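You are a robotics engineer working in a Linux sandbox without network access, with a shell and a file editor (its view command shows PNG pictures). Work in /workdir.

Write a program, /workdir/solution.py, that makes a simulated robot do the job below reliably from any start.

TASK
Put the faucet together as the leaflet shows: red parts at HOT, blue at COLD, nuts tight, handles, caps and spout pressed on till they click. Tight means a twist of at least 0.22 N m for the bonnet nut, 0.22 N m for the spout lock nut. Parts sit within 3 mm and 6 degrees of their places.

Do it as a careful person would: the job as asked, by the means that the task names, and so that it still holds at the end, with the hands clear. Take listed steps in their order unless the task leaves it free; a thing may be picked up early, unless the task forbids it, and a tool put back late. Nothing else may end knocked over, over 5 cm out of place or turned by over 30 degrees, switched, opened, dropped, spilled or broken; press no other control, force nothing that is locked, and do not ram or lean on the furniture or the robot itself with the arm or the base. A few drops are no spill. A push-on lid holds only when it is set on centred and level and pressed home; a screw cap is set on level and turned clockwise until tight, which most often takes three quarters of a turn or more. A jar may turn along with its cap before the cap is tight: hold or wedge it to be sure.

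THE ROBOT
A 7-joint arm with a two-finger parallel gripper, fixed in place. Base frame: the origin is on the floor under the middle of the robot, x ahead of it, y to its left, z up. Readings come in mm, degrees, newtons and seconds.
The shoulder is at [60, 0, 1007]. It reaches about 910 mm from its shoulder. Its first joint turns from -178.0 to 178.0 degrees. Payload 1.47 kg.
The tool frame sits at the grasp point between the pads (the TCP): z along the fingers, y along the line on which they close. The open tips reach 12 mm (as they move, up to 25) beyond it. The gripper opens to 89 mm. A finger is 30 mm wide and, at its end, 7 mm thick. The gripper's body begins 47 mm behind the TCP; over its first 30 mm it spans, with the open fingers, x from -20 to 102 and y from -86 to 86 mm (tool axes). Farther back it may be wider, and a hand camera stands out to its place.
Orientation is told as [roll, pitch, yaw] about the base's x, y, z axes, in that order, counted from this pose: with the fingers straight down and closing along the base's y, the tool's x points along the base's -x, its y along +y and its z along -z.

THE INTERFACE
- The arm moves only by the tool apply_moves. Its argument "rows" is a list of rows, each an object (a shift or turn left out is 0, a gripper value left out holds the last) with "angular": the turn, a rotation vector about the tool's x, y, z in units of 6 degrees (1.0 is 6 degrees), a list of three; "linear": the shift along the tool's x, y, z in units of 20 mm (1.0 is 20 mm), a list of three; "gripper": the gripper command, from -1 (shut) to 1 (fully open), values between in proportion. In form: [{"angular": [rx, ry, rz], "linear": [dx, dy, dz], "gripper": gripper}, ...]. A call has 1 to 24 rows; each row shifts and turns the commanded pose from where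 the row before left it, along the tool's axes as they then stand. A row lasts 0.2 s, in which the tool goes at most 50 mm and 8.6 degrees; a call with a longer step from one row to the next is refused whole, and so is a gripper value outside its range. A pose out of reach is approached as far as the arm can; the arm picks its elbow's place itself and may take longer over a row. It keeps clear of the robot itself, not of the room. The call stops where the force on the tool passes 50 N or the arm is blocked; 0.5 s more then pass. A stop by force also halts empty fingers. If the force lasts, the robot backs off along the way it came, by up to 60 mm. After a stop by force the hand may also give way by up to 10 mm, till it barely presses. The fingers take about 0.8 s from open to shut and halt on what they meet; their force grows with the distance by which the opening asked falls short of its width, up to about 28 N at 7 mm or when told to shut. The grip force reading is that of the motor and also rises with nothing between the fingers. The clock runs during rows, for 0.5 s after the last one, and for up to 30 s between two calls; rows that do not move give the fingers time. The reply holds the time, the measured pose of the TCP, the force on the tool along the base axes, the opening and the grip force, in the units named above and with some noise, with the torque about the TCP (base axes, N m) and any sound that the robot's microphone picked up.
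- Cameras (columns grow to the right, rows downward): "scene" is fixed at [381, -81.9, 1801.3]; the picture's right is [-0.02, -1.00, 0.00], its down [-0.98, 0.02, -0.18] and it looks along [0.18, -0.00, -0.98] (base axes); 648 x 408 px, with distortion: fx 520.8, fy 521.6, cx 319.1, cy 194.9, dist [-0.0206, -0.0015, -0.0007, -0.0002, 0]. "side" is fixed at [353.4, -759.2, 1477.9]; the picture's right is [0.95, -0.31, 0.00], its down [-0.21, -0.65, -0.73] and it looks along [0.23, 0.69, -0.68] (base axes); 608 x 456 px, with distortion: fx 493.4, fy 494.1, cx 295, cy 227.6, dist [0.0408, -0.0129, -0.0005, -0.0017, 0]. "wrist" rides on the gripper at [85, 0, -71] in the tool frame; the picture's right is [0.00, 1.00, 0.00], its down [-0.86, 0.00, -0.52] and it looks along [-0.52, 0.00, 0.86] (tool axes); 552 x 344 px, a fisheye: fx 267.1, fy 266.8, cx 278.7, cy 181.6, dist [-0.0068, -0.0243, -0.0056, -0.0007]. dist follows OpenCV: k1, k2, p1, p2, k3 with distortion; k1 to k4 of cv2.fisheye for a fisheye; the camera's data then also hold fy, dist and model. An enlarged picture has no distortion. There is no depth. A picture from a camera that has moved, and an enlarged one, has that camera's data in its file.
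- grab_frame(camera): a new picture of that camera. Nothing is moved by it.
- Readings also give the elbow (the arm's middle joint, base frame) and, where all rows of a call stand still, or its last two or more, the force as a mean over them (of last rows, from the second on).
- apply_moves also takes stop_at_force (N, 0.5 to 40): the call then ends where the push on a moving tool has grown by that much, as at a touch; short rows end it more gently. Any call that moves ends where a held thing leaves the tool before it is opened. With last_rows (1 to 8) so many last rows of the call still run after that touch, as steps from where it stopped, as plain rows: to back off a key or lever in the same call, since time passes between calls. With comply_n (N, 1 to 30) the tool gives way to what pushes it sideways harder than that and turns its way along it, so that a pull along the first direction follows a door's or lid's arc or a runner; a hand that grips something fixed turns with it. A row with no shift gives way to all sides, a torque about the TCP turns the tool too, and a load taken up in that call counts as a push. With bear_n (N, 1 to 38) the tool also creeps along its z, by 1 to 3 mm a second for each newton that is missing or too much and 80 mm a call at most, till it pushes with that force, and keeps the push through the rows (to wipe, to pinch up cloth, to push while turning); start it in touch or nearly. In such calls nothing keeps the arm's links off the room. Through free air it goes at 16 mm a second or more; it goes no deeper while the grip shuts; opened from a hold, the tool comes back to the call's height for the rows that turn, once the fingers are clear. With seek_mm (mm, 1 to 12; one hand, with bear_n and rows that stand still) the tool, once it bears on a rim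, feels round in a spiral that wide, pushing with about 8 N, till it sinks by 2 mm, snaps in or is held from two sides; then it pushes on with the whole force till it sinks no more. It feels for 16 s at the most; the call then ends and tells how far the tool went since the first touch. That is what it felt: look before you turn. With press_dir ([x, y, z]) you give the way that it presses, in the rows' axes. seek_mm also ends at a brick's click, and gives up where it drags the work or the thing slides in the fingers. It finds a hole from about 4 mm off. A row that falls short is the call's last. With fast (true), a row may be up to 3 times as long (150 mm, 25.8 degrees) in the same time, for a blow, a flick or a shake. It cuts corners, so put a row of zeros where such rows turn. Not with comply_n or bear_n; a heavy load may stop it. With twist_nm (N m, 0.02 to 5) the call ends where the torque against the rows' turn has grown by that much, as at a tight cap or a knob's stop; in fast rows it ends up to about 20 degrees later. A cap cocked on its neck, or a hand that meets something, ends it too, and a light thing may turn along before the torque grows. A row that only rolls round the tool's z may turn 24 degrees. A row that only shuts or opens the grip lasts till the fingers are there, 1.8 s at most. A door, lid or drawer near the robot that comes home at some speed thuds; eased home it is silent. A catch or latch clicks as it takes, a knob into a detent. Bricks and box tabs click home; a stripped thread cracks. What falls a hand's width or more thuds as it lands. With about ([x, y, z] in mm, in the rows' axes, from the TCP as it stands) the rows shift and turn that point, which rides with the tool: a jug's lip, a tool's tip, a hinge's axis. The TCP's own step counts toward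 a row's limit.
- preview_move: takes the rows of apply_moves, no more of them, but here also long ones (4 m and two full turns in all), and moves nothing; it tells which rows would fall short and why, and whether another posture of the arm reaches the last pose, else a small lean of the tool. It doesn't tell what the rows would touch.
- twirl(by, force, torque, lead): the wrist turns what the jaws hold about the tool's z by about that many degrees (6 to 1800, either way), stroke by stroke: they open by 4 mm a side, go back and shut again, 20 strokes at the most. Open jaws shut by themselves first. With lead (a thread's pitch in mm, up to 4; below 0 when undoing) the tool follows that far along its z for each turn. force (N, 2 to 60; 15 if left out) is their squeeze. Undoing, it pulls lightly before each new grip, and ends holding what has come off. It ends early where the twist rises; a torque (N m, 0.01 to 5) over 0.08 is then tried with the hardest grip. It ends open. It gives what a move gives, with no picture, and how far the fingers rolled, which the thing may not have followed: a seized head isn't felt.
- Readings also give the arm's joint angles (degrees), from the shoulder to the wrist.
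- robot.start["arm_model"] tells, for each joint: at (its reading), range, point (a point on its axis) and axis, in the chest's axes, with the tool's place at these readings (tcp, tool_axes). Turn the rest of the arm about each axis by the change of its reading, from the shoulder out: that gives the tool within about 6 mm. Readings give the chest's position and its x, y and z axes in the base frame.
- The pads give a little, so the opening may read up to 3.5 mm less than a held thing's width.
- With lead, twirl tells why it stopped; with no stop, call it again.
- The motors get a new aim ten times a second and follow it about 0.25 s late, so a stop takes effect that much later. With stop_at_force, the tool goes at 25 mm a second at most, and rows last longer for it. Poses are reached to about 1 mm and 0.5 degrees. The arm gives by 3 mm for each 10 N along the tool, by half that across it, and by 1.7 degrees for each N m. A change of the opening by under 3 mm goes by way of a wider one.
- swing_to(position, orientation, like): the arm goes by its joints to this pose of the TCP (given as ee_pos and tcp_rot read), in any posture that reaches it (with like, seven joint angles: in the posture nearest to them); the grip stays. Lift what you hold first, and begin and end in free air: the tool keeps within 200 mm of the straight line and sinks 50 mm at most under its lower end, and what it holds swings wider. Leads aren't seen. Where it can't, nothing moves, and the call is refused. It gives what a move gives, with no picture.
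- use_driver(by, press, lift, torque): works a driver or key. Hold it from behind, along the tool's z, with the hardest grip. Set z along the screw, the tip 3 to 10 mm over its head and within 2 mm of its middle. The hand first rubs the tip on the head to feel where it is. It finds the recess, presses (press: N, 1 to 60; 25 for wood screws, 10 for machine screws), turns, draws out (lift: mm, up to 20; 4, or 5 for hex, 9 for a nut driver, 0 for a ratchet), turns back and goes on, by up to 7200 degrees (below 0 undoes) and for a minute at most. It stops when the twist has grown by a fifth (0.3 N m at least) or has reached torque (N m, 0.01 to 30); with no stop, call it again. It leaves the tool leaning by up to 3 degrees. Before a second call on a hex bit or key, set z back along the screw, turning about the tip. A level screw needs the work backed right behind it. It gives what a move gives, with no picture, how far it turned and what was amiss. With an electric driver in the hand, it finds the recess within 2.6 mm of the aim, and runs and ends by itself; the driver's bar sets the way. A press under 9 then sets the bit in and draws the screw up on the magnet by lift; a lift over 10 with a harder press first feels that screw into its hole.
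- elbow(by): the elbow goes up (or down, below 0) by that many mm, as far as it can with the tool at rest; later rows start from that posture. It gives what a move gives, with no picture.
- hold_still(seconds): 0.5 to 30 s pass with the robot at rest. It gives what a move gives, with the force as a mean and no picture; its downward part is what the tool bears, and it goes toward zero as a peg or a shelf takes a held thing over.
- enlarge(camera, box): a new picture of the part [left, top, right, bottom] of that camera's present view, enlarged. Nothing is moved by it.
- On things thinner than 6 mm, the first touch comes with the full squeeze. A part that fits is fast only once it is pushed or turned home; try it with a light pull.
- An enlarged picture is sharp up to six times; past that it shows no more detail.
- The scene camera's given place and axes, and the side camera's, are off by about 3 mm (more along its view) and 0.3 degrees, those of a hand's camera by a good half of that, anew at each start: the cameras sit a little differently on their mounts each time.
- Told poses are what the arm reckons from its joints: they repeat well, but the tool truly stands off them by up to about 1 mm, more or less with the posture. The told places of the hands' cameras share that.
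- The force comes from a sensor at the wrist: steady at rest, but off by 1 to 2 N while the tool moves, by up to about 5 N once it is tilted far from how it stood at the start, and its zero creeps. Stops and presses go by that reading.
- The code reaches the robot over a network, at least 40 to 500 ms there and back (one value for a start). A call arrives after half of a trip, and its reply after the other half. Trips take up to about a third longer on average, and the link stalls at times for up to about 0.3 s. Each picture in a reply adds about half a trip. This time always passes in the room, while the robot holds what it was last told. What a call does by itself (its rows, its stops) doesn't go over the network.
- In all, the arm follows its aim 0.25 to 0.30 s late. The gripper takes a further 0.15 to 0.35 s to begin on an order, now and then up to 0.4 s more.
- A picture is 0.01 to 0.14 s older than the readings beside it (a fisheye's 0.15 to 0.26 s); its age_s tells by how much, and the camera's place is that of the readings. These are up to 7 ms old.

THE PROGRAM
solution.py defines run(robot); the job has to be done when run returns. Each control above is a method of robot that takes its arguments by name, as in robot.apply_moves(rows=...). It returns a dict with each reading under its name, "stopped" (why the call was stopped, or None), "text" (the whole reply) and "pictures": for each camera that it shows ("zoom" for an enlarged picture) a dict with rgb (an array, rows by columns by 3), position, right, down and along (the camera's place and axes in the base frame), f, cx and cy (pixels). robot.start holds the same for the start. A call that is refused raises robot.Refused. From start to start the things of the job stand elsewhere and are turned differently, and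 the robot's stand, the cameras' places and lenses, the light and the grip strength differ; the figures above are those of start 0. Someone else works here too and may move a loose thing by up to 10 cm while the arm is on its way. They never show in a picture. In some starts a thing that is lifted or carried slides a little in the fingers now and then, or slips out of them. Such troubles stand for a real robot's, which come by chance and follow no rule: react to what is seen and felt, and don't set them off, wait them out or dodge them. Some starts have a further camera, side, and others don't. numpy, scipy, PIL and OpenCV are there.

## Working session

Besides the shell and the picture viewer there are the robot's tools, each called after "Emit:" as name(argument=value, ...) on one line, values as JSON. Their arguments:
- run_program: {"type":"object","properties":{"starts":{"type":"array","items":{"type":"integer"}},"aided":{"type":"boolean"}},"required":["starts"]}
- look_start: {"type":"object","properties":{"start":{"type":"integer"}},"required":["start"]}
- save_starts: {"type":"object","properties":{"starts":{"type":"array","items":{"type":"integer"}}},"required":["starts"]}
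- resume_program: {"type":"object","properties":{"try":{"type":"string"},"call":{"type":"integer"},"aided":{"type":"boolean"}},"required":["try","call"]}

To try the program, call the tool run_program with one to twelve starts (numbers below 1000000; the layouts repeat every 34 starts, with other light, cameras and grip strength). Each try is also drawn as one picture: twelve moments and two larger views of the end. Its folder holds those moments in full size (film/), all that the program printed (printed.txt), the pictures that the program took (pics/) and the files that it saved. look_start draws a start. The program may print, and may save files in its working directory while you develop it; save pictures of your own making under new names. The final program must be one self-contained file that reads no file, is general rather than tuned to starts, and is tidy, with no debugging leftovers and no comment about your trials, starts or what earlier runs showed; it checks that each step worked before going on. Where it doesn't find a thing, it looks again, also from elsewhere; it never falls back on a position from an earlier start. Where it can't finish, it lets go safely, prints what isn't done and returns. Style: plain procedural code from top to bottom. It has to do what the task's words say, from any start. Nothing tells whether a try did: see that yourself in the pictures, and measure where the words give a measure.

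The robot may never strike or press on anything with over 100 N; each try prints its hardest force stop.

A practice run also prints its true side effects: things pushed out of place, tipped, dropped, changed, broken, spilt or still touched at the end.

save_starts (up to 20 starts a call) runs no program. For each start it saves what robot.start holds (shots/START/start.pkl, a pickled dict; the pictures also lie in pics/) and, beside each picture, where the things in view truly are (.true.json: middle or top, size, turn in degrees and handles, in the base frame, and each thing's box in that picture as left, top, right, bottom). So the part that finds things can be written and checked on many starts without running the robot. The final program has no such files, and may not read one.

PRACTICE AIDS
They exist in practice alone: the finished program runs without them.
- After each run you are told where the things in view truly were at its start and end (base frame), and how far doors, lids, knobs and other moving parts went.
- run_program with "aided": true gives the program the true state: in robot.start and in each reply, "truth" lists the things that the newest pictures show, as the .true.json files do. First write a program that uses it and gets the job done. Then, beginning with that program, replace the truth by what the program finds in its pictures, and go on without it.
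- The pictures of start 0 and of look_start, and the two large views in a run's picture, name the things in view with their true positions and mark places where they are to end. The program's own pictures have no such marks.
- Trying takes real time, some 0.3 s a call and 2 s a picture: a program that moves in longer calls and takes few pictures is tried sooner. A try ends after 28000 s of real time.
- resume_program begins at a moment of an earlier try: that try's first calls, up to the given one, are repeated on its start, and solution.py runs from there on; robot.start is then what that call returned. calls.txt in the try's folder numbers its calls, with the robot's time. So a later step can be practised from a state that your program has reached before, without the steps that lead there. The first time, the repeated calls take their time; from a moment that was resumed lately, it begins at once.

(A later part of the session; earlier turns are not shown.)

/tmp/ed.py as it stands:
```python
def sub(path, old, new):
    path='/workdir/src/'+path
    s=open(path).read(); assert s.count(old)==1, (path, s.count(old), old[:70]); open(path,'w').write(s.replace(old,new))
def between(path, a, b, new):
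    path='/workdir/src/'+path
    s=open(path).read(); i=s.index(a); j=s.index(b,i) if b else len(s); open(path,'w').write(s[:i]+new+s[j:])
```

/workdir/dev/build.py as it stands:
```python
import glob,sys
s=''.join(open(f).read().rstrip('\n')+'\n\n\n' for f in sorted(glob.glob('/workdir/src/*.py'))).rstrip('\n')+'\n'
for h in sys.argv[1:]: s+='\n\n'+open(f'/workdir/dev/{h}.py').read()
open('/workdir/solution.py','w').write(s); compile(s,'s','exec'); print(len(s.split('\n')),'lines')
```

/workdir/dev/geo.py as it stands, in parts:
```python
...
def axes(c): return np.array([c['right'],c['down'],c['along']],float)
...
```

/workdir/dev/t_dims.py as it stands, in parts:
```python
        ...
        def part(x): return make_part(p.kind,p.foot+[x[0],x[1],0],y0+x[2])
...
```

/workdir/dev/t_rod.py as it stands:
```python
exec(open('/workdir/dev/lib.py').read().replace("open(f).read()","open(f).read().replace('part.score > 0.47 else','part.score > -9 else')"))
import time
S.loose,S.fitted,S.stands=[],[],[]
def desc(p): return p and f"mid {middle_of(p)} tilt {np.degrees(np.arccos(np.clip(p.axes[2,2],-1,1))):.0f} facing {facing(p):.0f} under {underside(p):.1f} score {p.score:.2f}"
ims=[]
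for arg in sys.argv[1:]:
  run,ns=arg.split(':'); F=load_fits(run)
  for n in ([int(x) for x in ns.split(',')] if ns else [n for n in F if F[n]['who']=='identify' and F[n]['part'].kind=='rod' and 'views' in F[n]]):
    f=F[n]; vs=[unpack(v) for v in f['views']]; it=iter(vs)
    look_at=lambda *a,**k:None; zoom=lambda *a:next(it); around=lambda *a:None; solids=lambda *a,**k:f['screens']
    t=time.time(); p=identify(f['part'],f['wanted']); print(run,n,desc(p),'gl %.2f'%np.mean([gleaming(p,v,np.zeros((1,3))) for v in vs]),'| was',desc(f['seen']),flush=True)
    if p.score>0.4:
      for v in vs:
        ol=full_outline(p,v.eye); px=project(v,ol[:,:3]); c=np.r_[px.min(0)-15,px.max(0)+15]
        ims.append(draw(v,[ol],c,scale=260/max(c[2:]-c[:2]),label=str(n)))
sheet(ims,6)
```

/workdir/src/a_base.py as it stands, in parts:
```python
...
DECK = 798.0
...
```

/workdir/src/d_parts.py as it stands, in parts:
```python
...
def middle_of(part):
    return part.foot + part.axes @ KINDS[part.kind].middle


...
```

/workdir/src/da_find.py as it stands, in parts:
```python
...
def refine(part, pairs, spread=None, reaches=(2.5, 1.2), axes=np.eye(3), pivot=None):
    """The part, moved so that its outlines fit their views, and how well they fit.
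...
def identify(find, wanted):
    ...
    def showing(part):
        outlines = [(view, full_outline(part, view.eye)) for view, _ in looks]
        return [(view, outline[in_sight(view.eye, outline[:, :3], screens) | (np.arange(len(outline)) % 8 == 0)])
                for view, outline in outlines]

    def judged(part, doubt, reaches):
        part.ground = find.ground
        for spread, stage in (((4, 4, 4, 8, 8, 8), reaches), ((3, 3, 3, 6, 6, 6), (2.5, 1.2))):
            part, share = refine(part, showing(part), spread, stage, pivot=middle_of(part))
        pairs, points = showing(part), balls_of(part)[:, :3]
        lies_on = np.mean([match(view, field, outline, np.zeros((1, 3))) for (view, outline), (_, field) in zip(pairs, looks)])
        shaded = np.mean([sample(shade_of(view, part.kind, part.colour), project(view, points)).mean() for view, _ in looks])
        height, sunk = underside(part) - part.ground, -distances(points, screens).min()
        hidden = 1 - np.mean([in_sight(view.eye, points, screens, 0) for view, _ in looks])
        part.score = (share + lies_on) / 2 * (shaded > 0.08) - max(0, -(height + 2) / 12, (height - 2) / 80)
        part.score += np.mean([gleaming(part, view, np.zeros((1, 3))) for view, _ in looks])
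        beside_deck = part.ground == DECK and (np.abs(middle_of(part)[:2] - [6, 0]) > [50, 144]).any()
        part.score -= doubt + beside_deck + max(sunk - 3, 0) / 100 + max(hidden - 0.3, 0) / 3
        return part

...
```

```bash
cd /workdir; cat src/db_steps.py src/e_grasp.py src/g_run.py
```

```text
# ---------------------------------------------------------------- the leaflet

def step(name, place, mate, entry, seat, colour=None, tight=None, clicks=False):
    """A part's way onto its mate; heights are those of its foot.

    entry: where it first meets its mate. seat: where it comes to rest. tight: where a nut
    ends when it is screwed home.
    """
    return SimpleNamespace(kind=name, colour=colour, place=place, mate=mate, entry=entry, seat=seat, tight=tight,
                           top=DECK + MATES[mate][0][0][1] if mate else entry, end=tight or seat, clicks=clicks,
                           title=" ".join(filter(None, (colour, name, PLACE_NAMES.get(place)))))


PLACE_NAMES = {HOT: "at HOT", COLD: "at COLD", MIDDLE: "on the middle post", ROD_HOLE: "in its hole"}
STEPS = [
    step("ring", HOT, "valve", 822, DECK),
    step("ring", MIDDLE, "post", 822, DECK),
    step("ring", COLD, "valve", 822, DECK),
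    step("cartridge", HOT, "valve", 822, DECK, "red"),
    step("cartridge", COLD, "valve", 822, DECK, "blue"),
    step("bonnet nut", HOT, "stem", 842, 816.8, tight=812),
    step("bonnet nut", COLD, "stem", 842, 816.8, tight=812),
    step("lock nut", MIDDLE, "post", 822, 815, tight=806),
    step("bell", HOT, "stem", 835, 806),
    step("bell", COLD, "stem", 835, 806),
    step("collar", MIDDLE, "post", 840, 806),
    step("handle", HOT, "stem", 860, 846, clicks=True),
    step("handle", COLD, "stem", 860, 846, clicks=True),
    step("cap", HOT, "hub", 872, 867, "red", clicks=True),
    step("cap", COLD, "hub", 872, 867, "blue", clicks=True),
    step("rod", ROD_HOLE, "hole", DECK, 752),
    step("spout", MIDDLE, "post", 858, 828, clicks=True),
]


# ---------------------------------------------------------------- choosing a grasp

def facing(part):
    """The way that a fallen part's top points; that of its own x if it stands, or stands on its head."""
    return bearing(part.axes[:, 2 if part.fallen and part.axes[2, 2] > -0.95 else 0])


def grasp_pose(part, way):
    """The pose in which the fingers hold a part in this way; or None.

    The way tells the hand's heading from the part's own, its lean and how far off the pads'
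    middle the part is. For an upright part it tells how high over its foot the finger tips
    end, and for a fallen one the hold and how deep between the fingers that lies.
    """
    spec, heading = KINDS[part.kind], facing(part) + way.turn
    axes, aside = hand_axes(heading, way.lean), np.median(S.off_centre)
    if part.fallen:
        touch = part.foot + way.height * part.axes[:, 2] + way.offset * np.cross(axes[:, 1], part.axes[:, 2])
        return make_pose(touch - axes @ [way.side, aside, tip_reach(way.width) - way.depth], heading, way.lean)
    if part.kind == "spout":
        touch = part.foot + part.axes @ spout_curve([20 + way.lean])[0]
        return make_pose(touch - axes @ [0, aside, tip_reach(way.width) - 16], heading, way.lean)
    edge = way.side - spec.rise * np.tan(np.radians(way.lean))
    height = way.low + (16 + edge * np.sign(way.lean)) * abs(np.sin(np.radians(way.lean)))
    if height > spec.high or abs(edge) > 11:
        return None
    return make_pose(part.foot + height * UP - axes @ [edge, aside, tip_reach(way.width)], heading, way.lean)


def ways_to_hold(part, for_seat, fine):
    """The ways to hold an upright part; each has its cost."""
    spec = KINDS[part.kind]
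    turns, sides = np.arange(0, 360, 7.5 if fine else 15), (0, -5, 5, -9, 9) if fine else (0, -8, 8)
    leans = range(-30, 56, 6) if fine else (0, 12, -12, 22, -22, 32, 42, 52)
    if part.kind == "handle":
        turns, sides, leans = range(45, 405, 90 if for_seat else 45), (0,), range(-24, 25 if for_seat else 49, 6)
    if part.kind == "spout":
        turns, sides, leans = (0,), (0,), range(24, 56, 6)
    low = 1.5 if part.kind in ("handle", "cap") and not for_seat else spec.low
    for turn, lean, side in product(turns, leans, sides):
        width = 56 if part.kind == "handle" and turn % 90 == 0 else spec.width
        yield SimpleNamespace(turn=turn, lean=lean, side=side, width=width, span=width, low=low,
                              next_lean=None, askew=False, cost=abs(lean) / 4 + abs(side) / 2)


def hand_depth(lean, width):
    """How far under the TCP the hand needs room."""
    balls = hand_balls(width)
    return (1.3 * balls[:, 3] - balls[:, :3] @ hand_axes(0, lean)[2]).max() + 1


def fits_hand(held, width):
    """Whether the fingers close on a held part with nothing else of it touching the hand."""
    balls, model = hand_balls(width + 4), make_part(held.kind, [-300, 0, TABLE])
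    points = (balls[:, :3] - held.foot) @ held.axes + model.foot
    return (distances(points, np.float32(solids_of(model))) - balls[:, 3]).min() > 0.3


def next_leans(part, held, way):
    """The leans, each with its cost, in which a fallen part held in this way can be set down no more tilted than it is."""
    tilt = wrap(upright_lean(held) - way.lean)
    yield way.lean, abs(tilt) + 15 + abs(way.lean) / 3
    rests = [rest for rest, _ in KINDS[part.kind].rests if rest < abs(tilt) - 20 and part.kind in LOOKS]
    for rest, short, whole in product(rests, (0, 9, 18, 30), (tilt, tilt - 360 * np.sign(tilt))):
        lean = way.lean + whole - np.sign(whole) * (rest + short)
        if -40 <= lean <= 62 and short <= 18 + rest / 4:
            drop = max(underside(moved(held, 0, hand_axes(0, lean))) + hand_depth(lean, way.width), 0)
            if drop < 9:
                yield lean, rest + 0.7 * short + 2.5 * drop + max(abs(lean), abs(way.lean)) / 8


def pinches(part, holds, turns, leans, sides, depths):
    """The ways in which the fingers get round a fallen part and stay over the ground, each with the part as it is held."""
    for (width, height, offset), turn, lean in product(holds, turns, leans):
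        depth_needed = hand_depth(lean, width)
        for side, depth in product(sides, depths):
            way = SimpleNamespace(turn=turn, lean=lean, side=side, depth=depth, width=width, height=height, offset=offset,
                                  next_lean=lean, askew=False, cost=abs(side) / 3 + 40 / depth)
            pose = grasp_pose(part, way)
            if pose[2] - depth_needed > part.ground:
                held = moved(in_hand(part, pose), [0, -np.median(S.off_centre), 0], np.eye(3))
                x, y, z, radius = balls_of(held).T
                between = (np.abs(x) < 16 + radius / 2) & (z > -8) & (np.abs(y) < 38)
                way.span = round(max(width, 2 * (np.abs(y) + radius)[between].max(initial=0)))
                if way.span < 72:
                    yield way, held


def ways_to_right(part, for_seat):
    """The ways to hold a fallen part: to stand it on its seat, or else to set it down less tilted or turned to the side."""
    period, on_head, ways = KINDS[part.kind].period, part.axes[2, 2] < -0.95, []
    turns = (0, 180) if not on_head else (45,) if period else (0,)
    sides, depths = (0, -6, 6, -11, 11), (4, 7, 11, 16, 21)
    if part.kind == "spout":
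        turns, sides, depths = (180,), (-10, -12), (5,)
    for way, held in pinches(part, KINDS[part.kind].holds, turns, range(-39, 63, 5), sides, depths):
        if fits_hand(held, way.width) and (-40 <= upright_lean(held) <= 62 or not for_seat):
            if for_seat:
                way.next_lean, cost = None, abs(way.lean) / 8 + abs(upright_lean(held)) / 6
            else:
                way.next_lean, cost = min(next_leans(part, held, way), key=lambda option: option[1])
            ways += [SimpleNamespace(**{**vars(way), "turn": way.turn + spin, "cost": way.cost + cost})
                     for spin in (range(0, 360, period or 20) if on_head else (0,))]
    return ways


def ways_to_shift(part):
    """The ways to hold a fallen part askew, which only do to move it to where there is more room."""
    holds = KINDS[part.kind].holds + SPARE_HOLDS.get(part.kind, [])
    for way, held in pinches(part, holds, range(0, 360, 15), range(-30, 61, 10), (0, -8, 8, -13, 13), (3, 7, 14)):
        if fits_hand(held, way.span):
            way.askew, way.cost = True, way.cost + abs(way.lean) / 8 + (way.span - way.width) / 2 + abs(wrap(way.turn, 180)) / 10
            yield way


def in_hand(part, pose):
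    """The part in the tool's frame, for the hand at a pose."""
    axes = hand_axes(*pose[3:])
    return moved(part, -axes.T @ pose[:3], axes.T)


def upright_lean(held):
    """The lean in which the hand has a held part upright."""
    return np.degrees(np.arctan2(held.axes[0, 2], -held.axes[2, 2]))


def holding_pose(held, foot, heading):
    """The pose that stands a held part upright with its foot at a place."""
    return make_pose(foot - hand_axes(heading, upright_lean(held)) @ held.foot, heading, upright_lean(held))


def is_roomy(pose):
    """Whether a pose low over the table keeps the wrist well away from the robot."""
    return np.hypot(*(pose[:3] - 247 * hand_axes(*pose[3:])[:, 2] - S.shoulder)[:2]) > 290


def lane_is_free(pose, lane, balls, things, gap):
    """Whether the hand keeps a gap on its way from a pose along a lane, whose end must be well clear."""
    return reachable(pose) and reachable(shifted(pose, lane)) and all(
        room(shifted(pose, share * lane), balls, things) > gap + 8 * (share == 1) for share in (0, 1, 0.15, 0.3, 0.5, 0.75))


def grasps(part, for_seat):
    """The ways to take a part that have room, the better ones first; each has its lane and its opening."""
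    things = solids([part], over=part.ground + 1)
    rise = 60 if part.fallen else {"spout": 48, "rod": 68}.get(part.kind, max(68 - KINDS[part.kind].low, 40))
    roomy, tight, tightest = (14, 5, 0), (8, 1.5, 0), (6, 0.8, 4)
    if not part.fallen:
        rounds = [(ways_to_hold(part, for_seat, margins is tightest), margins) for margins in (roomy, tight, tightest)]
    else:
        ways = ways_to_right(part, for_seat)
        rounds = [(ways, tight), (ways, tightest)] + ([] if for_seat else [(ways_to_shift(part), tightest)])
    for ways, (slack, gap, trim) in rounds:
        options = [(way, grasp_pose(part, way)) for way in ways]
        options = [(way, pose) for way, pose in options if pose is not None and reachable(pose) and (is_roomy(pose) or not part.fallen)]
        options.sort(key=lambda option: option[0].cost + abs(option[1][3] - outward(option[1])) / 100 + abs(option[1][3] - S.pose[3]) / 300)
        hands = {span: hand_balls(span + slack, trim) for span in {way.span for way, _ in options}}
        for way, pose in options:
            balls, along = hands[way.span], hand_axes(*pose[3:])[:, 2]
            if room(pose, balls, things) < gap:
                continue
            lanes = [(rise * UP, balls)]
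            if way.lean and part.kind in LOOKS:
                lanes.append((along * rise / along[2], np.vstack([balls, balls_of(in_hand(part, pose))])))
            for lane, bulk in lanes:
                if lane_is_free(pose, lane, bulk, things, gap):
                    yield SimpleNamespace(**vars(way), pose=pose, lane=lane, opening=way.span + slack)
                    break


def seat_heading(held, width, foot, rise, liked=0, without=()):
    """The heading, near the liked one from outward, in which the hand can lower a held part onto a place; or None.

    A spout that is held from the side goes on turned, which keeps the hand off the handles.
    """
    period, things = KINDS[held.kind].period, solids(without, over=foot[2] + 1)
    headings = outward(foot) + liked + np.arange(0, 360, 15)
    if period:
        headings = np.arange(0, 360, period) - bearing(hand_axes(0, upright_lean(held)) @ held.axes[:, 0])
    if held.kind == "spout" and held.fallen:
        headings = headings + 34 * np.sign(wrap(headings))
    poses = sorted((holding_pose(held, foot, heading) for heading in headings),
                   key=lambda pose: abs(pose[3] - outward(pose) - liked))
    for gap, trim in ((2.5, 0), (0.5, 4)):
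        balls = hand_balls(width + 8 - trim, trim)
        for pose in poses:
            if lane_is_free(pose, rise * UP, balls, things, gap):
                return pose[3]
    return None


def seat_of(step):
    """Where the foot of a step's part comes to rest, and how far over that it is clear of its mate."""
    return np.r_[step.place, step.seat], step.top + 14 - step.seat


def choose_grasp(part, step=None):
    """A grasp that the hand can get to, and that will also do for a step's seat if one is given; or None."""
    if step and part.fallen and part.kind in LOOKS:
        return None
    will_seat, blocked = {}, 0
    for grasp in grasps(part, for_seat=step is not None):
        if step:
            key = grasp.lean, grasp.side, part.fallen and grasp.turn
            if key not in will_seat:
                will_seat[key] = seat_heading(in_hand(part, grasp.pose), grasp.width, *seat_of(step), without=[part]) is not None
            if not will_seat[key]:
                continue
        if plan_route(S.pose, shifted(grasp.pose, grasp.lane), grasp.opening):
            return grasp
        blocked += 1
        if blocked > 8:
            break
    return None
# ---------------------------------------------------------------- the job

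def persist(title, action, recover, tries):
    """Does an action, recovering and trying again where it goes wrong; True if it worked."""
    for tried in range(tries):
        try:
            if tried:
                recover()
            action()
            return True
        except (Trouble, S.robot.Refused, ValueError, cv2.error) as trouble:
            print(f"{title}: {trouble}")
    return False


def leave():
    """Lets go of what the hand holds, on something that bears it, and takes the hand clear."""
    if S.held or S.way_out:
        persist("backing off", back_off, None, 1)
    if S.held and S.held.kind in S.homes:
        x, y, z = S.homes[S.held.kind]
        if persist("putting it back", lambda: put_on(step(S.held.kind, (x, y), None, 771 if z > 746 else 791, z)), back_off, 1):
            let_go(45)
    if S.held and not persist("setting it down", set_down, back_off, 1):
        follow([shifted(S.pose, (TABLE - underside(held_part())) * UP)], 5, stop_at_force=4)
        let_go(66)
    right_posture()
    travel(home(), WIDE_OPEN)


def run(robot):
    begin(robot)
    if persist("finding the deck", measure_deck, lambda: None, 3) and persist("finding the parts", survey, back_off, 2):
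        for step in STEPS:
            S.clicked = False
            if not persist(step.title, lambda: install(step), lambda: (back_off(), take_stock(step)), 6):
                break
        persist("taking the hand clear", leave, back_off, 3)
    left = [step.title for step in STEPS[len(S.fitted):]]
    print("Not done: " + "; ".join(left) if left else "The faucet is put together.")
```

```bash
cd /workdir; cat src/f_handle.py
```

```text
# ---------------------------------------------------------------- taking and setting down

def held_part():
    """The held part where it is now."""
    return moved(S.held, S.tcp, S.axes)


def picture_of(*parts, margin=12):
    return zoom(np.vstack([around(ball[:3], margin + ball[3]) for part in parts for ball in balls_of(part)]))


def search_near(part, view, outline, span):
    """The part shifted on its level to where its outline matches a picture best."""
    shifts = level_grid(*[np.arange(-span, span + 0.1, 1.0)] * 2, 0).reshape(-1, 3)
    scores = match(view, edge_field(view, part.foot, 0.8), outline, shifts) - np.linalg.norm(shifts, axis=1) / 200
    shift = shifts[scores.argmax()]
    return moved(part, shift, np.eye(3)), placed(outline, shift, np.eye(3))


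def look_closely(part):
    """Measures anew where a loose part is."""
    screens, top = solids([part], over=part.ground + 5), top_of(part)
    if in_sight(S.tcp + S.axes @ S.lens.eye, circle(top, 6, count=8)[:, :3], screens).mean() < 0.7:
        look_at(top, 200, screens=screens)
    view = picture_of(part, margin=16)
    on_peg = part.kind == "spout" and at_home(part)
    outline = np.vstack(stand_outlines(part, view.eye)) if on_peg else outline_of(part, view.eye)
    outline = outline[in_sight(view.eye, outline[:, :3], screens) & past_fingers(view.eye, outline[:, :3])]
    part.sure = False
    if len(outline) < 15:
        raise Trouble(f"the {part.kind} is hidden")
    seen, outline = search_near(part, view, outline, 5)
    seen, share = refine(seen, [(view, outline)], reaches=(1.5, 0.8), pivot=middle_of(seen))
    if share < (0.4 if part.fallen else 0.55):
        raise Trouble(f"the {part.kind} is not where it was")
    part.foot, part.axes, part.sure = seen.foot, seen.axes, True


def check_hold():
    if abs(S.opening - S.width) > 4:
        raise Trouble(f"the {S.held.kind} is not in the fingers")


def take(part, grasp):
    """Closes the fingers on a loose part."""
    travel(shifted(grasp.pose, grasp.lane), grasp.opening)
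    look_closely(part)
    pose = grasp_pose(part, grasp)
    hover = shifted(pose, grasp.lane)
    if np.linalg.norm(hover[:3] - S.tcp) > 12:
        travel(hover, grasp.opening)
    S.way_out, part.sure = [hover], False
    if not (follow([hover, shifted(pose, 4 * unit(grasp.lane))], 5, 0, stop_at_force=5)
            and follow([pose], 3, 0, stop_at_force=5)) and np.linalg.norm(pose[:3] - S.tcp) > 2:
        raise Trouble(f"something is in the way of the {part.kind}")
    if np.linalg.norm(pose[:3] - S.tcp) > 0.6:
        nudge(0.8 * (pose[:3] - S.tcp))
    pose, S.no_load = S.pose, S.force
    set_grip(0)
    S.held, S.next_lean = in_hand(part, pose), grasp.next_lean
    if grasp.askew:
        S.width = max(S.opening, 6)
    else:
        S.width, S.held.foot[1] = grasp.width, np.median(S.off_centre)
    S.loose = [other for other in S.loose if other is not part]
    check_hold()


def ease(height, force):
    """Moves the held part's foot up or down to a height in short steps that give way to a sideways push."""
    for _ in range(22):
        push, left = S.force - S.no_load, height - held_part().foot[2]
        binds = np.hypot(*push[:2]) > 2
        if abs(left) < 1.5 or (abs(push[2]) > force and not binds) or S.clicked:
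            break
        nudge(np.r_[np.clip(0.22 * push[:2], -1.5, 1.5), 0 if binds and abs(push[2]) > 5 else np.clip(left, -3, 3)])
        check_hold()


def lift(lane):
    """Lifts the part just taken as far along its lane as its neighbours ask for."""
    balls, things = np.vstack([hand_balls(S.width), balls_of(S.held)]), solids()
    poses = [shifted(S.pose, share * lane) for share in np.linspace(0.2, 1, 9)]
    S.clicked = False
    if S.held.kind == "spout" and not S.held.fallen:
        ease(held_part().foot[2] + 20, 14)
    pose = next((pose for pose in poses if pose[2] > clear_height(pose, balls, things, 8)), poses[-1])
    if not follow([pose], 5, 0, stop_at_force=12):
        check_hold()
        stuck, S.held = S.held, None
        raise Trouble(f"the {stuck.kind} could not be lifted")
    S.way_out = []


def let_go(rise):
    """Opens the fingers and takes them up and away; gives the part that they held."""
    part = held_part()
    away = -S.axes[:, 2] if part.fallen and part.kind not in LOOKS else UP
    set_grip(max(S.width, S.opening, 2 * KINDS[part.kind].radius * part.fallen) + 8)
    part.ground = underside(part)
    S.loose.append(part)
    S.held, S.way_out = None, []
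    follow([shifted(S.pose, rise * away)], 12)
    return part


def measure_hold(view):
    """Measures how the held part sits in the fingers, in which it may have slid or tilted."""
    part, pads = held_part(), S.tcp + (tip_reach(S.width) - (KINDS[S.held.kind].rise or 16)) * S.axes[:, 2]
    by_bend, field = part.kind == "spout" and not part.fallen, edge_field(view, pads, 0.6)

    def showing(guess):
        outline = socket_outline(guess, view.eye) if by_bend else outline_of(guess, view.eye)
        return outline[past_fingers(view.eye, outline[:, :3]) & in_picture(view, project(view, outline[:, :3]))]

    def scores(guess, shifts):
        outline = showing(guess)
        return match(view, field, outline, shifts) * min(len(outline) / 30, 1) if len(outline) else np.zeros(len(shifts))

    def fitted(guess):
        spread = (1.5, 1.5, 0.6, 3, 2, 3) if part.fallen else (1.5, 1.5, 0.6, 0.5, 2, 0)
        seen, share = refine(guess, [(view, showing(guess))], spread, (2.2, 1), S.axes, pads)
        return seen, share, (share + scores(seen, np.zeros((1, 3)))[0]) / 2 - abs(seen.foot[2] - part.foot[2]) / 200

    seen, share, score = fitted(part)
    if share < 0.8 or part.kind not in LOOKS:
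        shifts = np.array([S.axes @ [x, 0, 0] - slide * UP for x in (-2, 0, 2) for slide in range(-10, 11 if by_bend else 21, 2)])
        notch, guesses = min(110 / np.linalg.norm(part.foot - pads), 4), []
        for tilt, roll in product(np.arange(-32, 32.1, notch), range(-5, 6) if part.kind == "rod" or part.fallen else [0]):
            guess = nudged(part, 0, S.axes @ [roll, tilt, 0], pads)
            found = scores(guess, shifts) - (np.linalg.norm(shifts, axis=1) + abs(tilt) + abs(roll)) / 200
            guesses.append((found.max(), moved(guess, shifts[found.argmax()], np.eye(3))))
        guesses.sort(key=lambda guess: -guess[0])
        other = max((fitted(guess) for _, guess in guesses[:4]), key=lambda found: found[2])
        if other[2] > score + 0.06:
            seen, share, score = other
    if share > 0.45:
        S.held = moved(seen, -S.axes.T @ S.tcp, S.axes.T)
        S.off_centre.append(S.held.foot[1])
    if part.kind in LOOKS and (share <= 0.45 or seen.axes[2, 2] < 0.978):
        raise Trouble(f"the {part.kind} has shifted in the fingers")


def measure_mate(step, view):
    """Where the thing is that the held part goes on."""
    if step.mate:
        mate = make_part(step.mate, [*step.place, DECK])
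        outline = outline_of(mate, view.eye)
        screens = np.float32(solids_of(held_part()))
        outline = outline[in_sight(view.eye, outline[:, :3], screens) & past_fingers(view.eye, outline[:, :3])]
        if len(outline) > 15:
            seen, share = refine(mate, [(view, outline)], (2, 2, 0, 0, 0, 0), (2.5, 1.5, 0.8))
            if share > 0.5 and np.linalg.norm(seen.foot - mate.foot) < 7 * share - 2:
                return seen.foot[:2]
    return np.array(step.place)


def settle(pose):
    """Comes down the last bit to a pose in small steps, which take out the miss that is left."""
    follow([np.r_[pose[:2], S.pose[2], pose[3:]], shifted(pose, 3 * UP)], 5, 0, stop_at_force=5)
    for height in (1.5, 0.7, 0):
        miss = pose[:2] - S.tcp[:2]
        if np.hypot(*miss) < 0.3:
            break
        follow([np.r_[S.tcp[:2] + 0.8 * miss, pose[2] + height, pose[3:]]], rest=0)


def lower(height, force, pace, beyond):
    """Lowers the held part's foot to beyond a height, or until it meets that force; gives how high over it it ends."""
    follow([shifted(S.pose, (height - beyond - held_part().foot[2]) * UP)], pace, 0, stop_at_force=force)
    check_hold()
    return held_part().foot[2] - height


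def feel_for_seat():
    note(S.robot.apply_moves(rows=[{}] * 4, bear_n=9, seek_mm=4, press_dir=(-S.axes[2]).tolist()))
    follow([shifted(S.pose, 3 * UP)])


def press_home(step):
    """Lowers the held part onto its seat, and presses it till it clicks if it should; True if it is home."""
    S.clicked, beyond = False, 14 if step.clicks else 7
    gap = lower(step.seat, 4, 3, beyond)
    if gap > np.clip(step.entry - step.seat - 8, 8, 30):
        return False
    if step.kind == "rod" and gap < 12:
        return True
    for effort in (lambda: lower(step.seat, 11, 1, beyond), lambda: ease(step.seat - beyond + 1, 12), feel_for_seat,
                   lambda: lower(step.seat, 16, 1, beyond)):
        if gap > 1 - beyond and not (S.clicked if step.clicks else gap < 2):
            effort()
            gap = lower(step.seat, 3, 1, beyond)
    return S.clicked if step.clicks else -5 < gap < 2.5


def lookout(step, over):
    """A pose beside the one over a step's seat, from which the camera sees both the held part and its mate."""
    balls = np.vstack([hand_balls(S.width), balls_of(S.held)])
    aside = {"rod": [0, 45 if S.held.fallen else 16, 0], "spout": [0, 0, 0]}.get(step.kind, [-KINDS[step.kind].radius - 6, 0, 0])
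    pose = shifted(over, about("z", over[3]) @ aside)
    return pose if reachable(pose) and room(pose, balls, solids()) > 6 else over


def can_bring(step):
    """Whether the arm gets the held part onto a step's seat from the posture that it is in."""
    seat, rise = seat_of(step)
    heading = seat_heading(S.held, S.width, seat, rise, S.pose[3] - outward(S.pose))
    if heading is None:
        return False
    over = holding_pose(S.held, seat + rise * UP, heading)
    return can_travel(lookout(step, over), S.opening, over, shifted(over, -rise * UP))


def put_on(step):
    """Carries the held part to its seat and puts it on; where it does not go in, tries a little to each side."""
    seat, rise = seat_of(step)
    heading = seat_heading(S.held, S.width, seat, rise, S.pose[3] - outward(S.pose))
    if heading is None:
        raise Trouble(f"no room to put the {step.kind} on")
    for aside in np.array([(0, 0), (0, 0), (-1, 0), (1, 0), (0, 1), (0, -1), (-2, 0), (2, 0)]):
        travel(lookout(step, holding_pose(S.held, seat + rise * UP, heading)))
        check_hold()
        S.way_out = []
        part, spec = held_part(), KINDS[step.kind]
        ends = part.foot + np.outer([0, spec.drums[-1][2]], part.axes[:, 2])
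        view = zoom(np.vstack([around(end, spec.radius + (12 if step.kind in LOOKS else 36)) for end in ends]
                              + [around(np.r_[step.place, step.top], 18)]))
        measure_hold(view)
        aside = aside * [2.5, 1.3] - [1, 0] if step.kind == "spout" else aside * 1.3
        place = measure_mate(step, view) + about("z", heading)[:2, :2] @ aside
        S.way_out = [holding_pose(S.held, np.r_[place, step.seat + rise], heading)]
        follow([np.r_[S.pose[:2], S.way_out[0][2:]], *S.way_out], 12, 0)
        settle(holding_pose(S.held, np.r_[place, step.entry + 1.5], heading))
        if press_home(step):
            return
        follow(S.way_out, 5, stop_at_force=12)
    raise Trouble(f"the {step.kind} did not go on")


def tighten(step, nut):
    """Screws a nut that rests on its thread down until it is tight."""
    nut = make_part(step.kind, [*nut.foot[:2], step.tight + 3])
    way = SimpleNamespace(turn=outward(nut.foot), lean=0, side=0, width=KINDS[step.kind].width, low=KINDS[step.kind].low)
    while not reachable(grasp_pose(nut, way), 5):
        way.lean += 0.5
    pose = grasp_pose(nut, way)
    travel(shifted(pose, about("z", pose[3]) @ [-8, 0, 36]), way.width + 14)
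    follow([shifted(pose, 20 * UP), pose], 5, 0, stop_at_force=8)
    stopped = None
    for _ in range(6):
        if stopped is None and np.linalg.norm(pose[:3] - S.tcp) < 7:
            nudge((pose[2] - S.tcp[2]) * UP)
            stopped = note(S.robot.twirl(by=900, force=30, torque=0.33, lead=1.5))["stopped"]
    tight = "rose to the torque" in str(stopped) and S.opening > way.width + 10
    set_grip(way.width + 18)
    nudge(about("z", pose[3]) @ [-8, 0, 36], stop_at_force=12)
    if not tight:
        raise Trouble(f"the {step.kind} did not get tight")


def hold_down(step):
    """Keeps a part that popped loose pressed home with the finger tips until it stays; True if it does."""
    over = make_pose(np.r_[step.place, step.end + KINDS[step.kind].length + 12] - tip_reach(0) * S.axes[:, 2], *S.pose[3:])
    S.way_out = [shifted(over, 30 * UP)]
    travel(S.way_out[0], 0)
    for _ in range(20):
        follow([over], 6, stop_at_force=8)
        note(S.robot.apply_moves(rows=[{}] * 12, bear_n=11, press_dir=(-S.axes[2]).tolist()))
        pressed_home = S.clicked
        if pressed_home:
            note(S.robot.hold_still(seconds=30))
        follow(S.way_out, 8, 3)
        if S.clicked or not pressed_home:
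            break
    set_grip(WIDE_OPEN / 2)
    S.way_out = []
    return S.clicked


def seen_on_mate(step, heights, turns=(0,)):
    """The step's part, if it is seen from where the hand is to sit on its mate at one of these heights and turns."""
    options = [make_part(step.kind, np.r_[step.place, height], turn, step.colour) for height, turn in product(heights, turns)]
    view, screens = picture_of(options[0], options[len(turns) // 2], options[-1]), solids(S.loose, over=min(heights) + 33)
    screens = screens[np.hypot(*(screens[:, :2] - step.place).T) > 1] if step.kind == "spout" else screens
    field = edge_field(view, options[0].foot, 0.8)
    part = max(options, key=lambda option: fit_score(option, view, field))
    outline = outline_of(part, view.eye)
    outline = outline[past_fingers(view.eye, outline[:, :3]) & in_sight(view.eye, outline[:, :3], screens)]
    if len(outline) < 15:
        return None
    spread = (0.6, 0.6, 3, 0, 0, 5 if KINDS[step.kind].period else 0)
    if step.kind == "rod":
        (part, outline), spread = search_near(part, view, outline, 4), (3, 3, 3, 2, 2, 0)
    part, share = refine(part, [(view, outline)], spread, pivot=top_of(part))
    shaded = 0.6
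    if step.kind == "spout":
        shaded -= sample(shade_masks(view)["gold"], project(view, np.linspace(part.foot + 5 * UP, [*step.place, step.top], 9))).mean()
    if step.kind in LOOKS:
        shade, radius, height = LOOKS[step.kind][0]
        probes = circle(part.foot + height * UP, radius, count=16)[:, :3]
        shaded = sample(shade_masks(view)[shade.replace("own", str(step.colour))], project(view, probes)).mean()
    return part if share + 0.4 * shaded > 0.8 else None


def look_on_mate(step):
    """The step's part if it sits on its mate at any height, looked for from several sides."""
    turns = {"handle": range(-42, 43, 7), "spout": range(-64, 65, 4)}.get(step.kind, (0,))
    S.loose.append(make_part(step.kind, np.r_[step.place, step.end + 8]))
    try:
        for turn in (60, -60, 0):
            look_at(np.r_[step.place, step.end + KINDS[step.kind].drums[-1][2] * 0.8], 220, turn, 30)
            part = seen_on_mate(step, np.arange(step.end, step.entry + (3 if step.kind in LOOKS else -8), 2.0), turns)
            if part:
                return part
    finally:
        S.loose.pop()
    return None


def is_on_mate(step, part):
    return part.kind == step.kind and part.foot[2] > step.end - 6 and np.hypot(*(part.foot[:2] - step.place)) < 6


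def is_home(step, part):
    period = KINDS[step.kind].period
    return part is not None and -6 < part.foot[2] - step.end < 3 and (not period or abs(wrap(facing(part), period)) < 6)


def free_spots(part):
    """Places on the table with much room about them, the handier ones first."""
    spots = level_grid(np.arange(-205, -95, 10.0), np.arange(-270, 271, 10.0), TABLE).reshape(-1, 3)
    free = sideways(*spots[:, :2].T, solids()).min(axis=1) - (KINDS[part.kind].size if part.fallen else KINDS[part.kind].radius)
    order = np.argsort(np.linalg.norm(spots - part.foot, axis=1) / 40 - np.minimum(free, 35) + abs(spots[:, 0] + 150) / 12)
    return spots[order[free[order] > -15]]


def set_down(away_from=None):
    """Sets the held part down on a free spot of the table: upright, or if it has fallen over in the lean chosen for it.

    A fallen rod or spout is laid, if that can be done, so that it can be taken from there for its seat.
    """
    lean = np.clip(upright_lean(S.held), -40, 62) if S.next_lean is None else S.next_lean
    balls, things = np.vstack([hand_balls(max(S.width, 2 * KINDS[S.held.kind].radius) + 8), balls_of(S.held)]), solids()
    liked, sides, passes = S.pose[3] - outward(S.pose), range(-120, 121, 30), (False,)
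    if S.held.fallen and S.held.kind not in LOOKS:
        sides, passes = (90, -90, 110, -110, 125, -125), (True, False)
    elif S.held.fallen:
        sides, liked = (90, -90, 70, -70, 110, -110, 55, -55, 125, -125), -liked if abs(lean - S.pose[4]) < 3 else liked
    spots = [spot for spot in free_spots(held_part()) if away_from is None or np.linalg.norm(spot - middle_of(away_from)) > 115]
    for choosy, place, side in product(passes, spots[:90], sorted(sides, key=lambda side: abs(side - liked))):
        part = moved(S.held, 0, hand_axes(outward(place) + side, lean))
        pose = make_pose(place - [*middle_of(part)[:2], min(underside(part), -hand_depth(lean, S.width) * S.held.fallen)], outward(place) + side, lean)
        lying = resting(part.kind, part.colour, place, *KINDS[part.kind].rests[1 if part.axes[2, 1] > 0 else -1], facing(part))
        if lane_is_free(pose, 60 * UP, balls, things, 6) and (not choosy or any(grasps(lying, True))) \
                and can_travel(shifted(pose, 22 * UP), S.opening, pose):
            travel(shifted(pose, 22 * UP))
            check_hold()
            for force in (3, 5, 7):
                if S.tcp[2] > pose[2] + 2.5:
                    follow([shifted(pose, -(0.5 if S.held.fallen else 4) * UP)], 3, 0, stop_at_force=force)
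            part = let_go(66)
            part.ground, part.sure = TABLE, False
            return part
    raise Trouble("no free spot on the table")


def look_anew(part):
    """Finds out how a part has come to rest that was just set down."""
    seen = identify(part, [(part.kind, part.colour)])
    if seen is None:
        raise Trouble(f"the {part.kind} is not where it was set down")
    S.loose = [other for other in S.loose if other is not part] + [seen]
    return seen


def make_room(part):
    """Moves the nearest loose part that can be taken away from beside a part; False if there is none."""
    for other in sorted(S.loose, key=lambda other: np.linalg.norm(middle_of(other) - middle_of(part))):
        if other is not part and other.kind in LOOKS and np.linalg.norm(middle_of(other) - middle_of(part)) < 110:
            grasp = choose_grasp(other)
            if grasp:
                take(other, grasp)
                lift(grasp.lane)
                look_anew(set_down(away_from=part))
                return True
    return False


def fetch(step, chosen):
    """Takes a part for a step, or the chosen one; by way of a free spot if it has fallen over or cannot be held well."""
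    for _ in range(8):
        right_posture()
        options = [part for part in S.loose if (part.kind, part.colour) == (step.kind, step.colour)]
        options = [chosen] if chosen else sorted(options, key=lambda part: np.linalg.norm(part.foot[:2] - step.place))
        if not options:
            raise Trouble(f"the {step.kind} was not found")
        for aim, part in product((step, None), options):
            grasp = choose_grasp(part, aim)
            if grasp:
                take(part, grasp)
                lift(grasp.lane)
                if aim and (not part.fallen or can_bring(step)):
                    return
                S.next_lean = grasp.lean if aim else grasp.next_lean
                chosen = look_anew(set_down())
                break
        else:
            if not make_room(options[0]):
                break
    raise Trouble(f"there is no room to take the {step.kind}")


def slip_on(step):
    """Stands the spout that is held from the side loosely on its post, and gives it as it is seen there."""
    put_on(SimpleNamespace(**{**vars(step), "clicks": False}))
    let_go(70)
    S.loose.pop()
    spout = look_on_mate(step)
    if spout is None:
        raise Trouble("the spout is not seen on its post")
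    S.loose.append(spout)
    return spout


def turn_home(step, spout):
    """Takes the spout that sits loosely on its post by its bend, turns it to the front a little higher up, and presses it on."""
    grasp = choose_grasp(spout, step)
    if grasp is None:
        raise Trouble("there is no room to take the spout")
    take(spout, grasp)
    S.clicked = False
    ease(step.seat + 14, 14)
    foot = held_part().foot
    if foot[2] > step.seat + 8:
        follow([holding_pose(S.held, foot, heading) for heading in np.linspace(wrap(S.pose[3]), 0, 16)], stop_at_force=15)
    if abs(wrap(S.pose[3])) > 2 or not press_home(step):
        let_go(45)
        raise Trouble("the spout did not click")


def install(step):
    """Does a step of the leaflet, going on from wherever its part is."""
    part = next((part for part in S.loose if is_on_mate(step, part)), None)
    seated = is_home(step, part) and (S.clicked or not step.clicks)
    if not (S.held or seated or (part and (step.tight or step.kind == "spout"))):
        fetch(step, part)
    if S.held and S.held.fallen and step.kind == "spout":
        part = slip_on(step)
    if S.held:
        put_on(step)
    elif step.kind == "spout" and not seated:
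        turn_home(step, part)
    if S.held:
        part = let_go(45)
    if step.tight:
        tighten(step, part)
    if step.clicks and not (S.clicked or (step.kind != "spout" and hold_down(step))):
        raise Trouble(f"the {step.kind} does not stay clicked")
    if not (is_home(step, step.kind != "spout" and seen_on_mate(step, [step.end]) or look_on_mate(step))):
        raise Trouble(f"the {step.kind} is not seen in its place")
    S.loose = [other for other in S.loose if other is not part]
    S.fitted.append(make_part(step.kind, np.r_[step.place, step.end], colour=step.colour))


def back_off():
    """Gets the hand into free air after a step went wrong, and empty unless it holds the rod or the spout."""
    note(S.robot.hold_still(seconds=1.0))
    if S.held and abs(S.opening - S.width) < 4:
        if S.way_out:
            follow(S.way_out, 5, stop_at_force=12)
        S.way_out = []
        if S.held.kind not in LOOKS and S.next_lean is None:
            return
        set_down()
    else:
        set_grip(max(S.opening, 20) + 6)
        follow(S.way_out or [np.r_[S.pose[:2], max(S.pose[2], TABLE + 100), S.pose[3:]]], 8, stop_at_force=15)
    S.held, S.way_out = None, []
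    right_posture()


def take_stock(step):
    """Finds the step's part on its mate if it has stayed there, or else all the loose parts anew."""
    if S.held:
        return
    S.loose = [part for part in S.loose if not is_on_mate(step, part)]
    part = look_on_mate(step) if (step.kind, step.colour) in missing() else None
    if part:
        S.loose.append(part)
    else:
        survey()
```

View /workdir/pics/m.png

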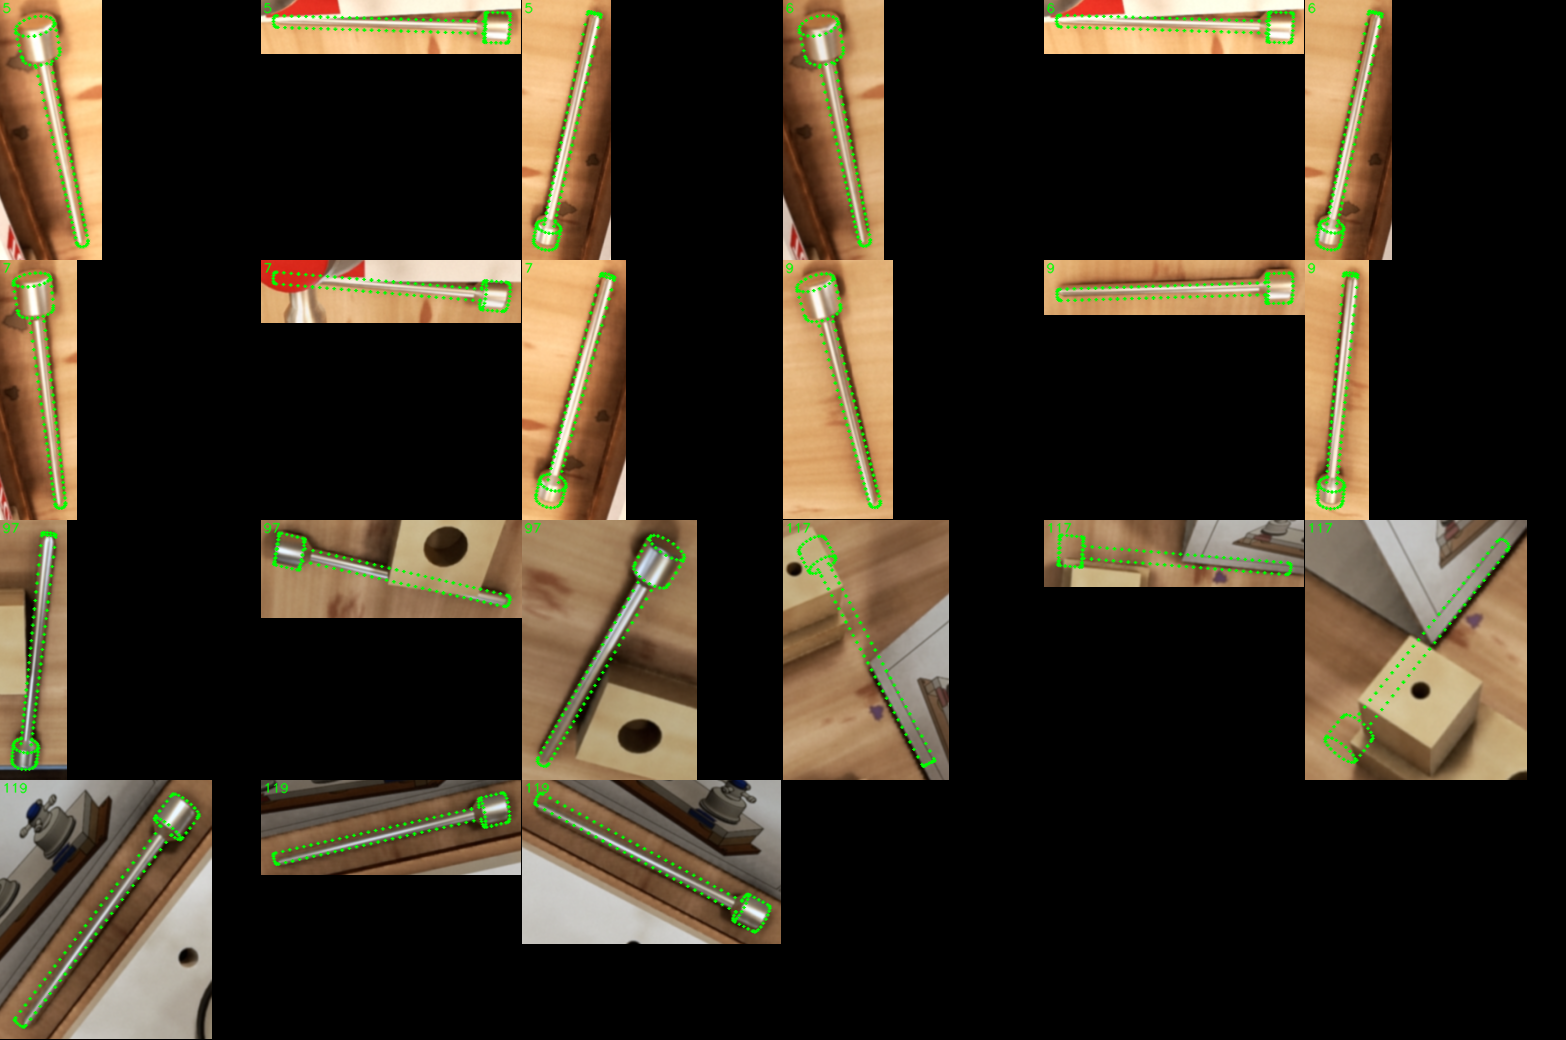

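```bash
cd /workdir; python3 - <<'E'
exec(open('/tmp/ed.py').read())
sub('da_find.py','''        beside_deck = part.ground == DECK and (np.abs(middle_of(part)[:2] - [6, 0]) > [50, 144]).any()
        part.score -= doubt + beside_deck + max(sunk - 3, 0) / 100 + max(hidden - 0.3, 0) / 3
''','''        x, y, _ = middle_of(part)
        beside_deck, in_leaflet = part.ground == DECK and (abs(x - 6) > 50 or abs(y) > 144), x > 78 and abs(y) < 245
        part.score -= doubt + beside_deck + in_leaflet + max(sunk - 3, 0) / 100 + max(hidden - 0.3, 0) / 3
''')
E
python3 dev/build.py hooks; (timeout 570 python3 dev/t_rod.py 038_start69:82,85,87,91,92,95,103 057_start103:117 035_start8:92 2>&1 | cut -c1-200)
```

```text
2004 lines
038_start69 82 mid [ 51.45 242.47 805.  ] tilt 0 facing -0 under 744.0 score 0.15 gl 0.12 | was None
038_start69 85 mid [ 84.18 -49.91 751.05] tilt 89 facing 90 under 744.0 score -0.35 gl 0.13 | was mid [ 84.74 -97.81 748.57] tilt 86 facing 91 under 741.5 score 0.49
038_start69 87 mid [ 50.95 244.28 805.  ] tilt 0 facing -1 under 744.0 score 0.20 gl 0.12 | was None
038_start69 91 mid [ 84.58 -51.42 749.79] tilt 86 facing 91 under 742.9 score -0.36 gl 0.15 | was None
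038_start69 92 mid [ 83.97  41.57 748.21] tilt 89 facing -90 under 741.8 score -0.29 gl 0.19 | was None
038_start69 95 mid [ 85.52 134.67 746.26] tilt 88 facing 88 under 740.2 score -0.42 gl 0.20 | was None
038_start69 103 mid [ 51.1  242.42 805.  ] tilt 0 facing -1 under 744.0 score 0.22 gl 0.12 | was None
057_start103 117 mid [ 49.41 251.84 805.  ] tilt 0 facing -0 under 744.0 score 0.19 gl 0.12 | was None
035_start8 92 mid [-73.26 255.96 748.36] tilt 85 facing 90 under 740.0 score 0.46 gl 0.22 | was mid [-75.03 255.8  746.45] tilt 87 facing 90 under 740.0 score 0.55
```

```bash
cd /workdir; timeout 570 python3 dev/t_rod.py 035_start8:92 2>&1 | cut -c1-200; python3 -c "
from PIL import Image
im=Image.open('pics/m.png'); print(im.size)"
```

```text
035_start8 92 mid [-73.26 255.96 748.36] tilt 85 facing 90 under 740.0 score 0.46 gl 0.22 | was mid [-75.03 255.8  746.45] tilt 87 facing 90 under 740.0 score 0.55
(1560, 260)
```

View /workdir/pics/m.png

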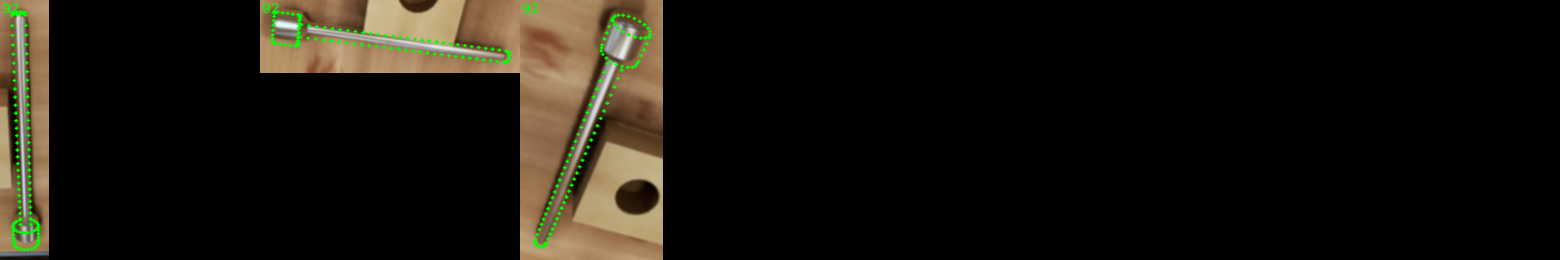

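```bash
cd /workdir; python3 - <<'E'
exec(open('/tmp/ed.py').read())
sub('da_find.py','''        for spread, stage in (((4, 4, 4, 8, 8, 8), reaches), ((3, 3, 3, 6, 6, 6), (2.5, 1.2))):
            part, share = refine(part, showing(part), spread, stage, pivot=middle_of(part))
''','''        lies_flat = part.kind == "rod" and abs(part.axes[2, 2]) < 0.06
        spread = np.array((1, 1, 0.05, 0.05, 0.05, 2) if lies_flat else (1, 1, 1, 2, 2, 2))
        for scale, stage in ((4, reaches), (3, (2.5, 1.2))):
            part, share = refine(part, showing(part), tuple(scale * spread), stage, pivot=middle_of(part))
''')
E
python3 dev/build.py hooks; (timeout 570 python3 dev/t_rod.py 035_start8:92 065_start118:5,6,7,9 057_start103:97,117,119 2>&1 | cut -c1-200)
```

```text
2006 lines
035_start8 92 mid [-73.35 255.73 745.65] tilt 88 facing 90 under 740.0 score 0.83 gl 0.23 | was mid [-75.03 255.8  746.45] tilt 87 facing 90 under 740.0 score 0.55
065_start118 5 mid [-66.89  75.35 745.62] tilt 88 facing -93 under 740.0 score 0.86 gl 0.23 | was mid [-64.84  72.75 745.68] tilt 87 facing 81 under 740.0 score 0.53
065_start118 6 mid [-66.85  75.36 745.7 ] tilt 88 facing -93 under 740.0 score 0.86 gl 0.24 | was None
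065_start118 7 mid [-66.85  75.43 745.68] tilt 88 facing -93 under 740.0 score 0.81 gl 0.20 | was mid [-58.81  74.16 746.63] tilt 89 facing -102 under 740.0 score 0.49
065_start118 9 mid [-151.4   129.71  745.68] tilt 88 facing -81 under 740.0 score 0.88 gl 0.23 | was mid [-152.41  127.95  746.71] tilt 87 facing -80 under 740.0 score 0.56
057_start103 97 mid [-72.04 264.9  745.64] tilt 88 facing 83 under 740.0 score 0.84 gl 0.23 | was mid [-73.27 265.2  745.95] tilt 87 facing 83 under 740.0 score 0.63
057_start103 117 mid [ 49.41 251.84 805.  ] tilt 0 facing -0 under 744.0 score 0.19 gl 0.12 | was None
057_start103 119 mid [ 70.38  10.   745.51] tilt 88 facing -90 under 740.0 score 0.87 gl 0.19 | was None
```

```bash
cd /workdir; cp -r src /tmp/src_bak_066; python3 dev/build.py hooks; ls runs | sed 's/.*start//' | sort -n | uniq | tr '\n' ' '
```

```text
2006 lines
0 1 2 3 4 5 6 7 8 9 10 11 12 13 14 15 16 18 34 35 37 39 40 43 44 45 46 47 68 69 70 71 72 73 74 75 102 103 104 105 106 107 108 109 110 111 112 113 114 115 116 117 118 119 120 121 
```

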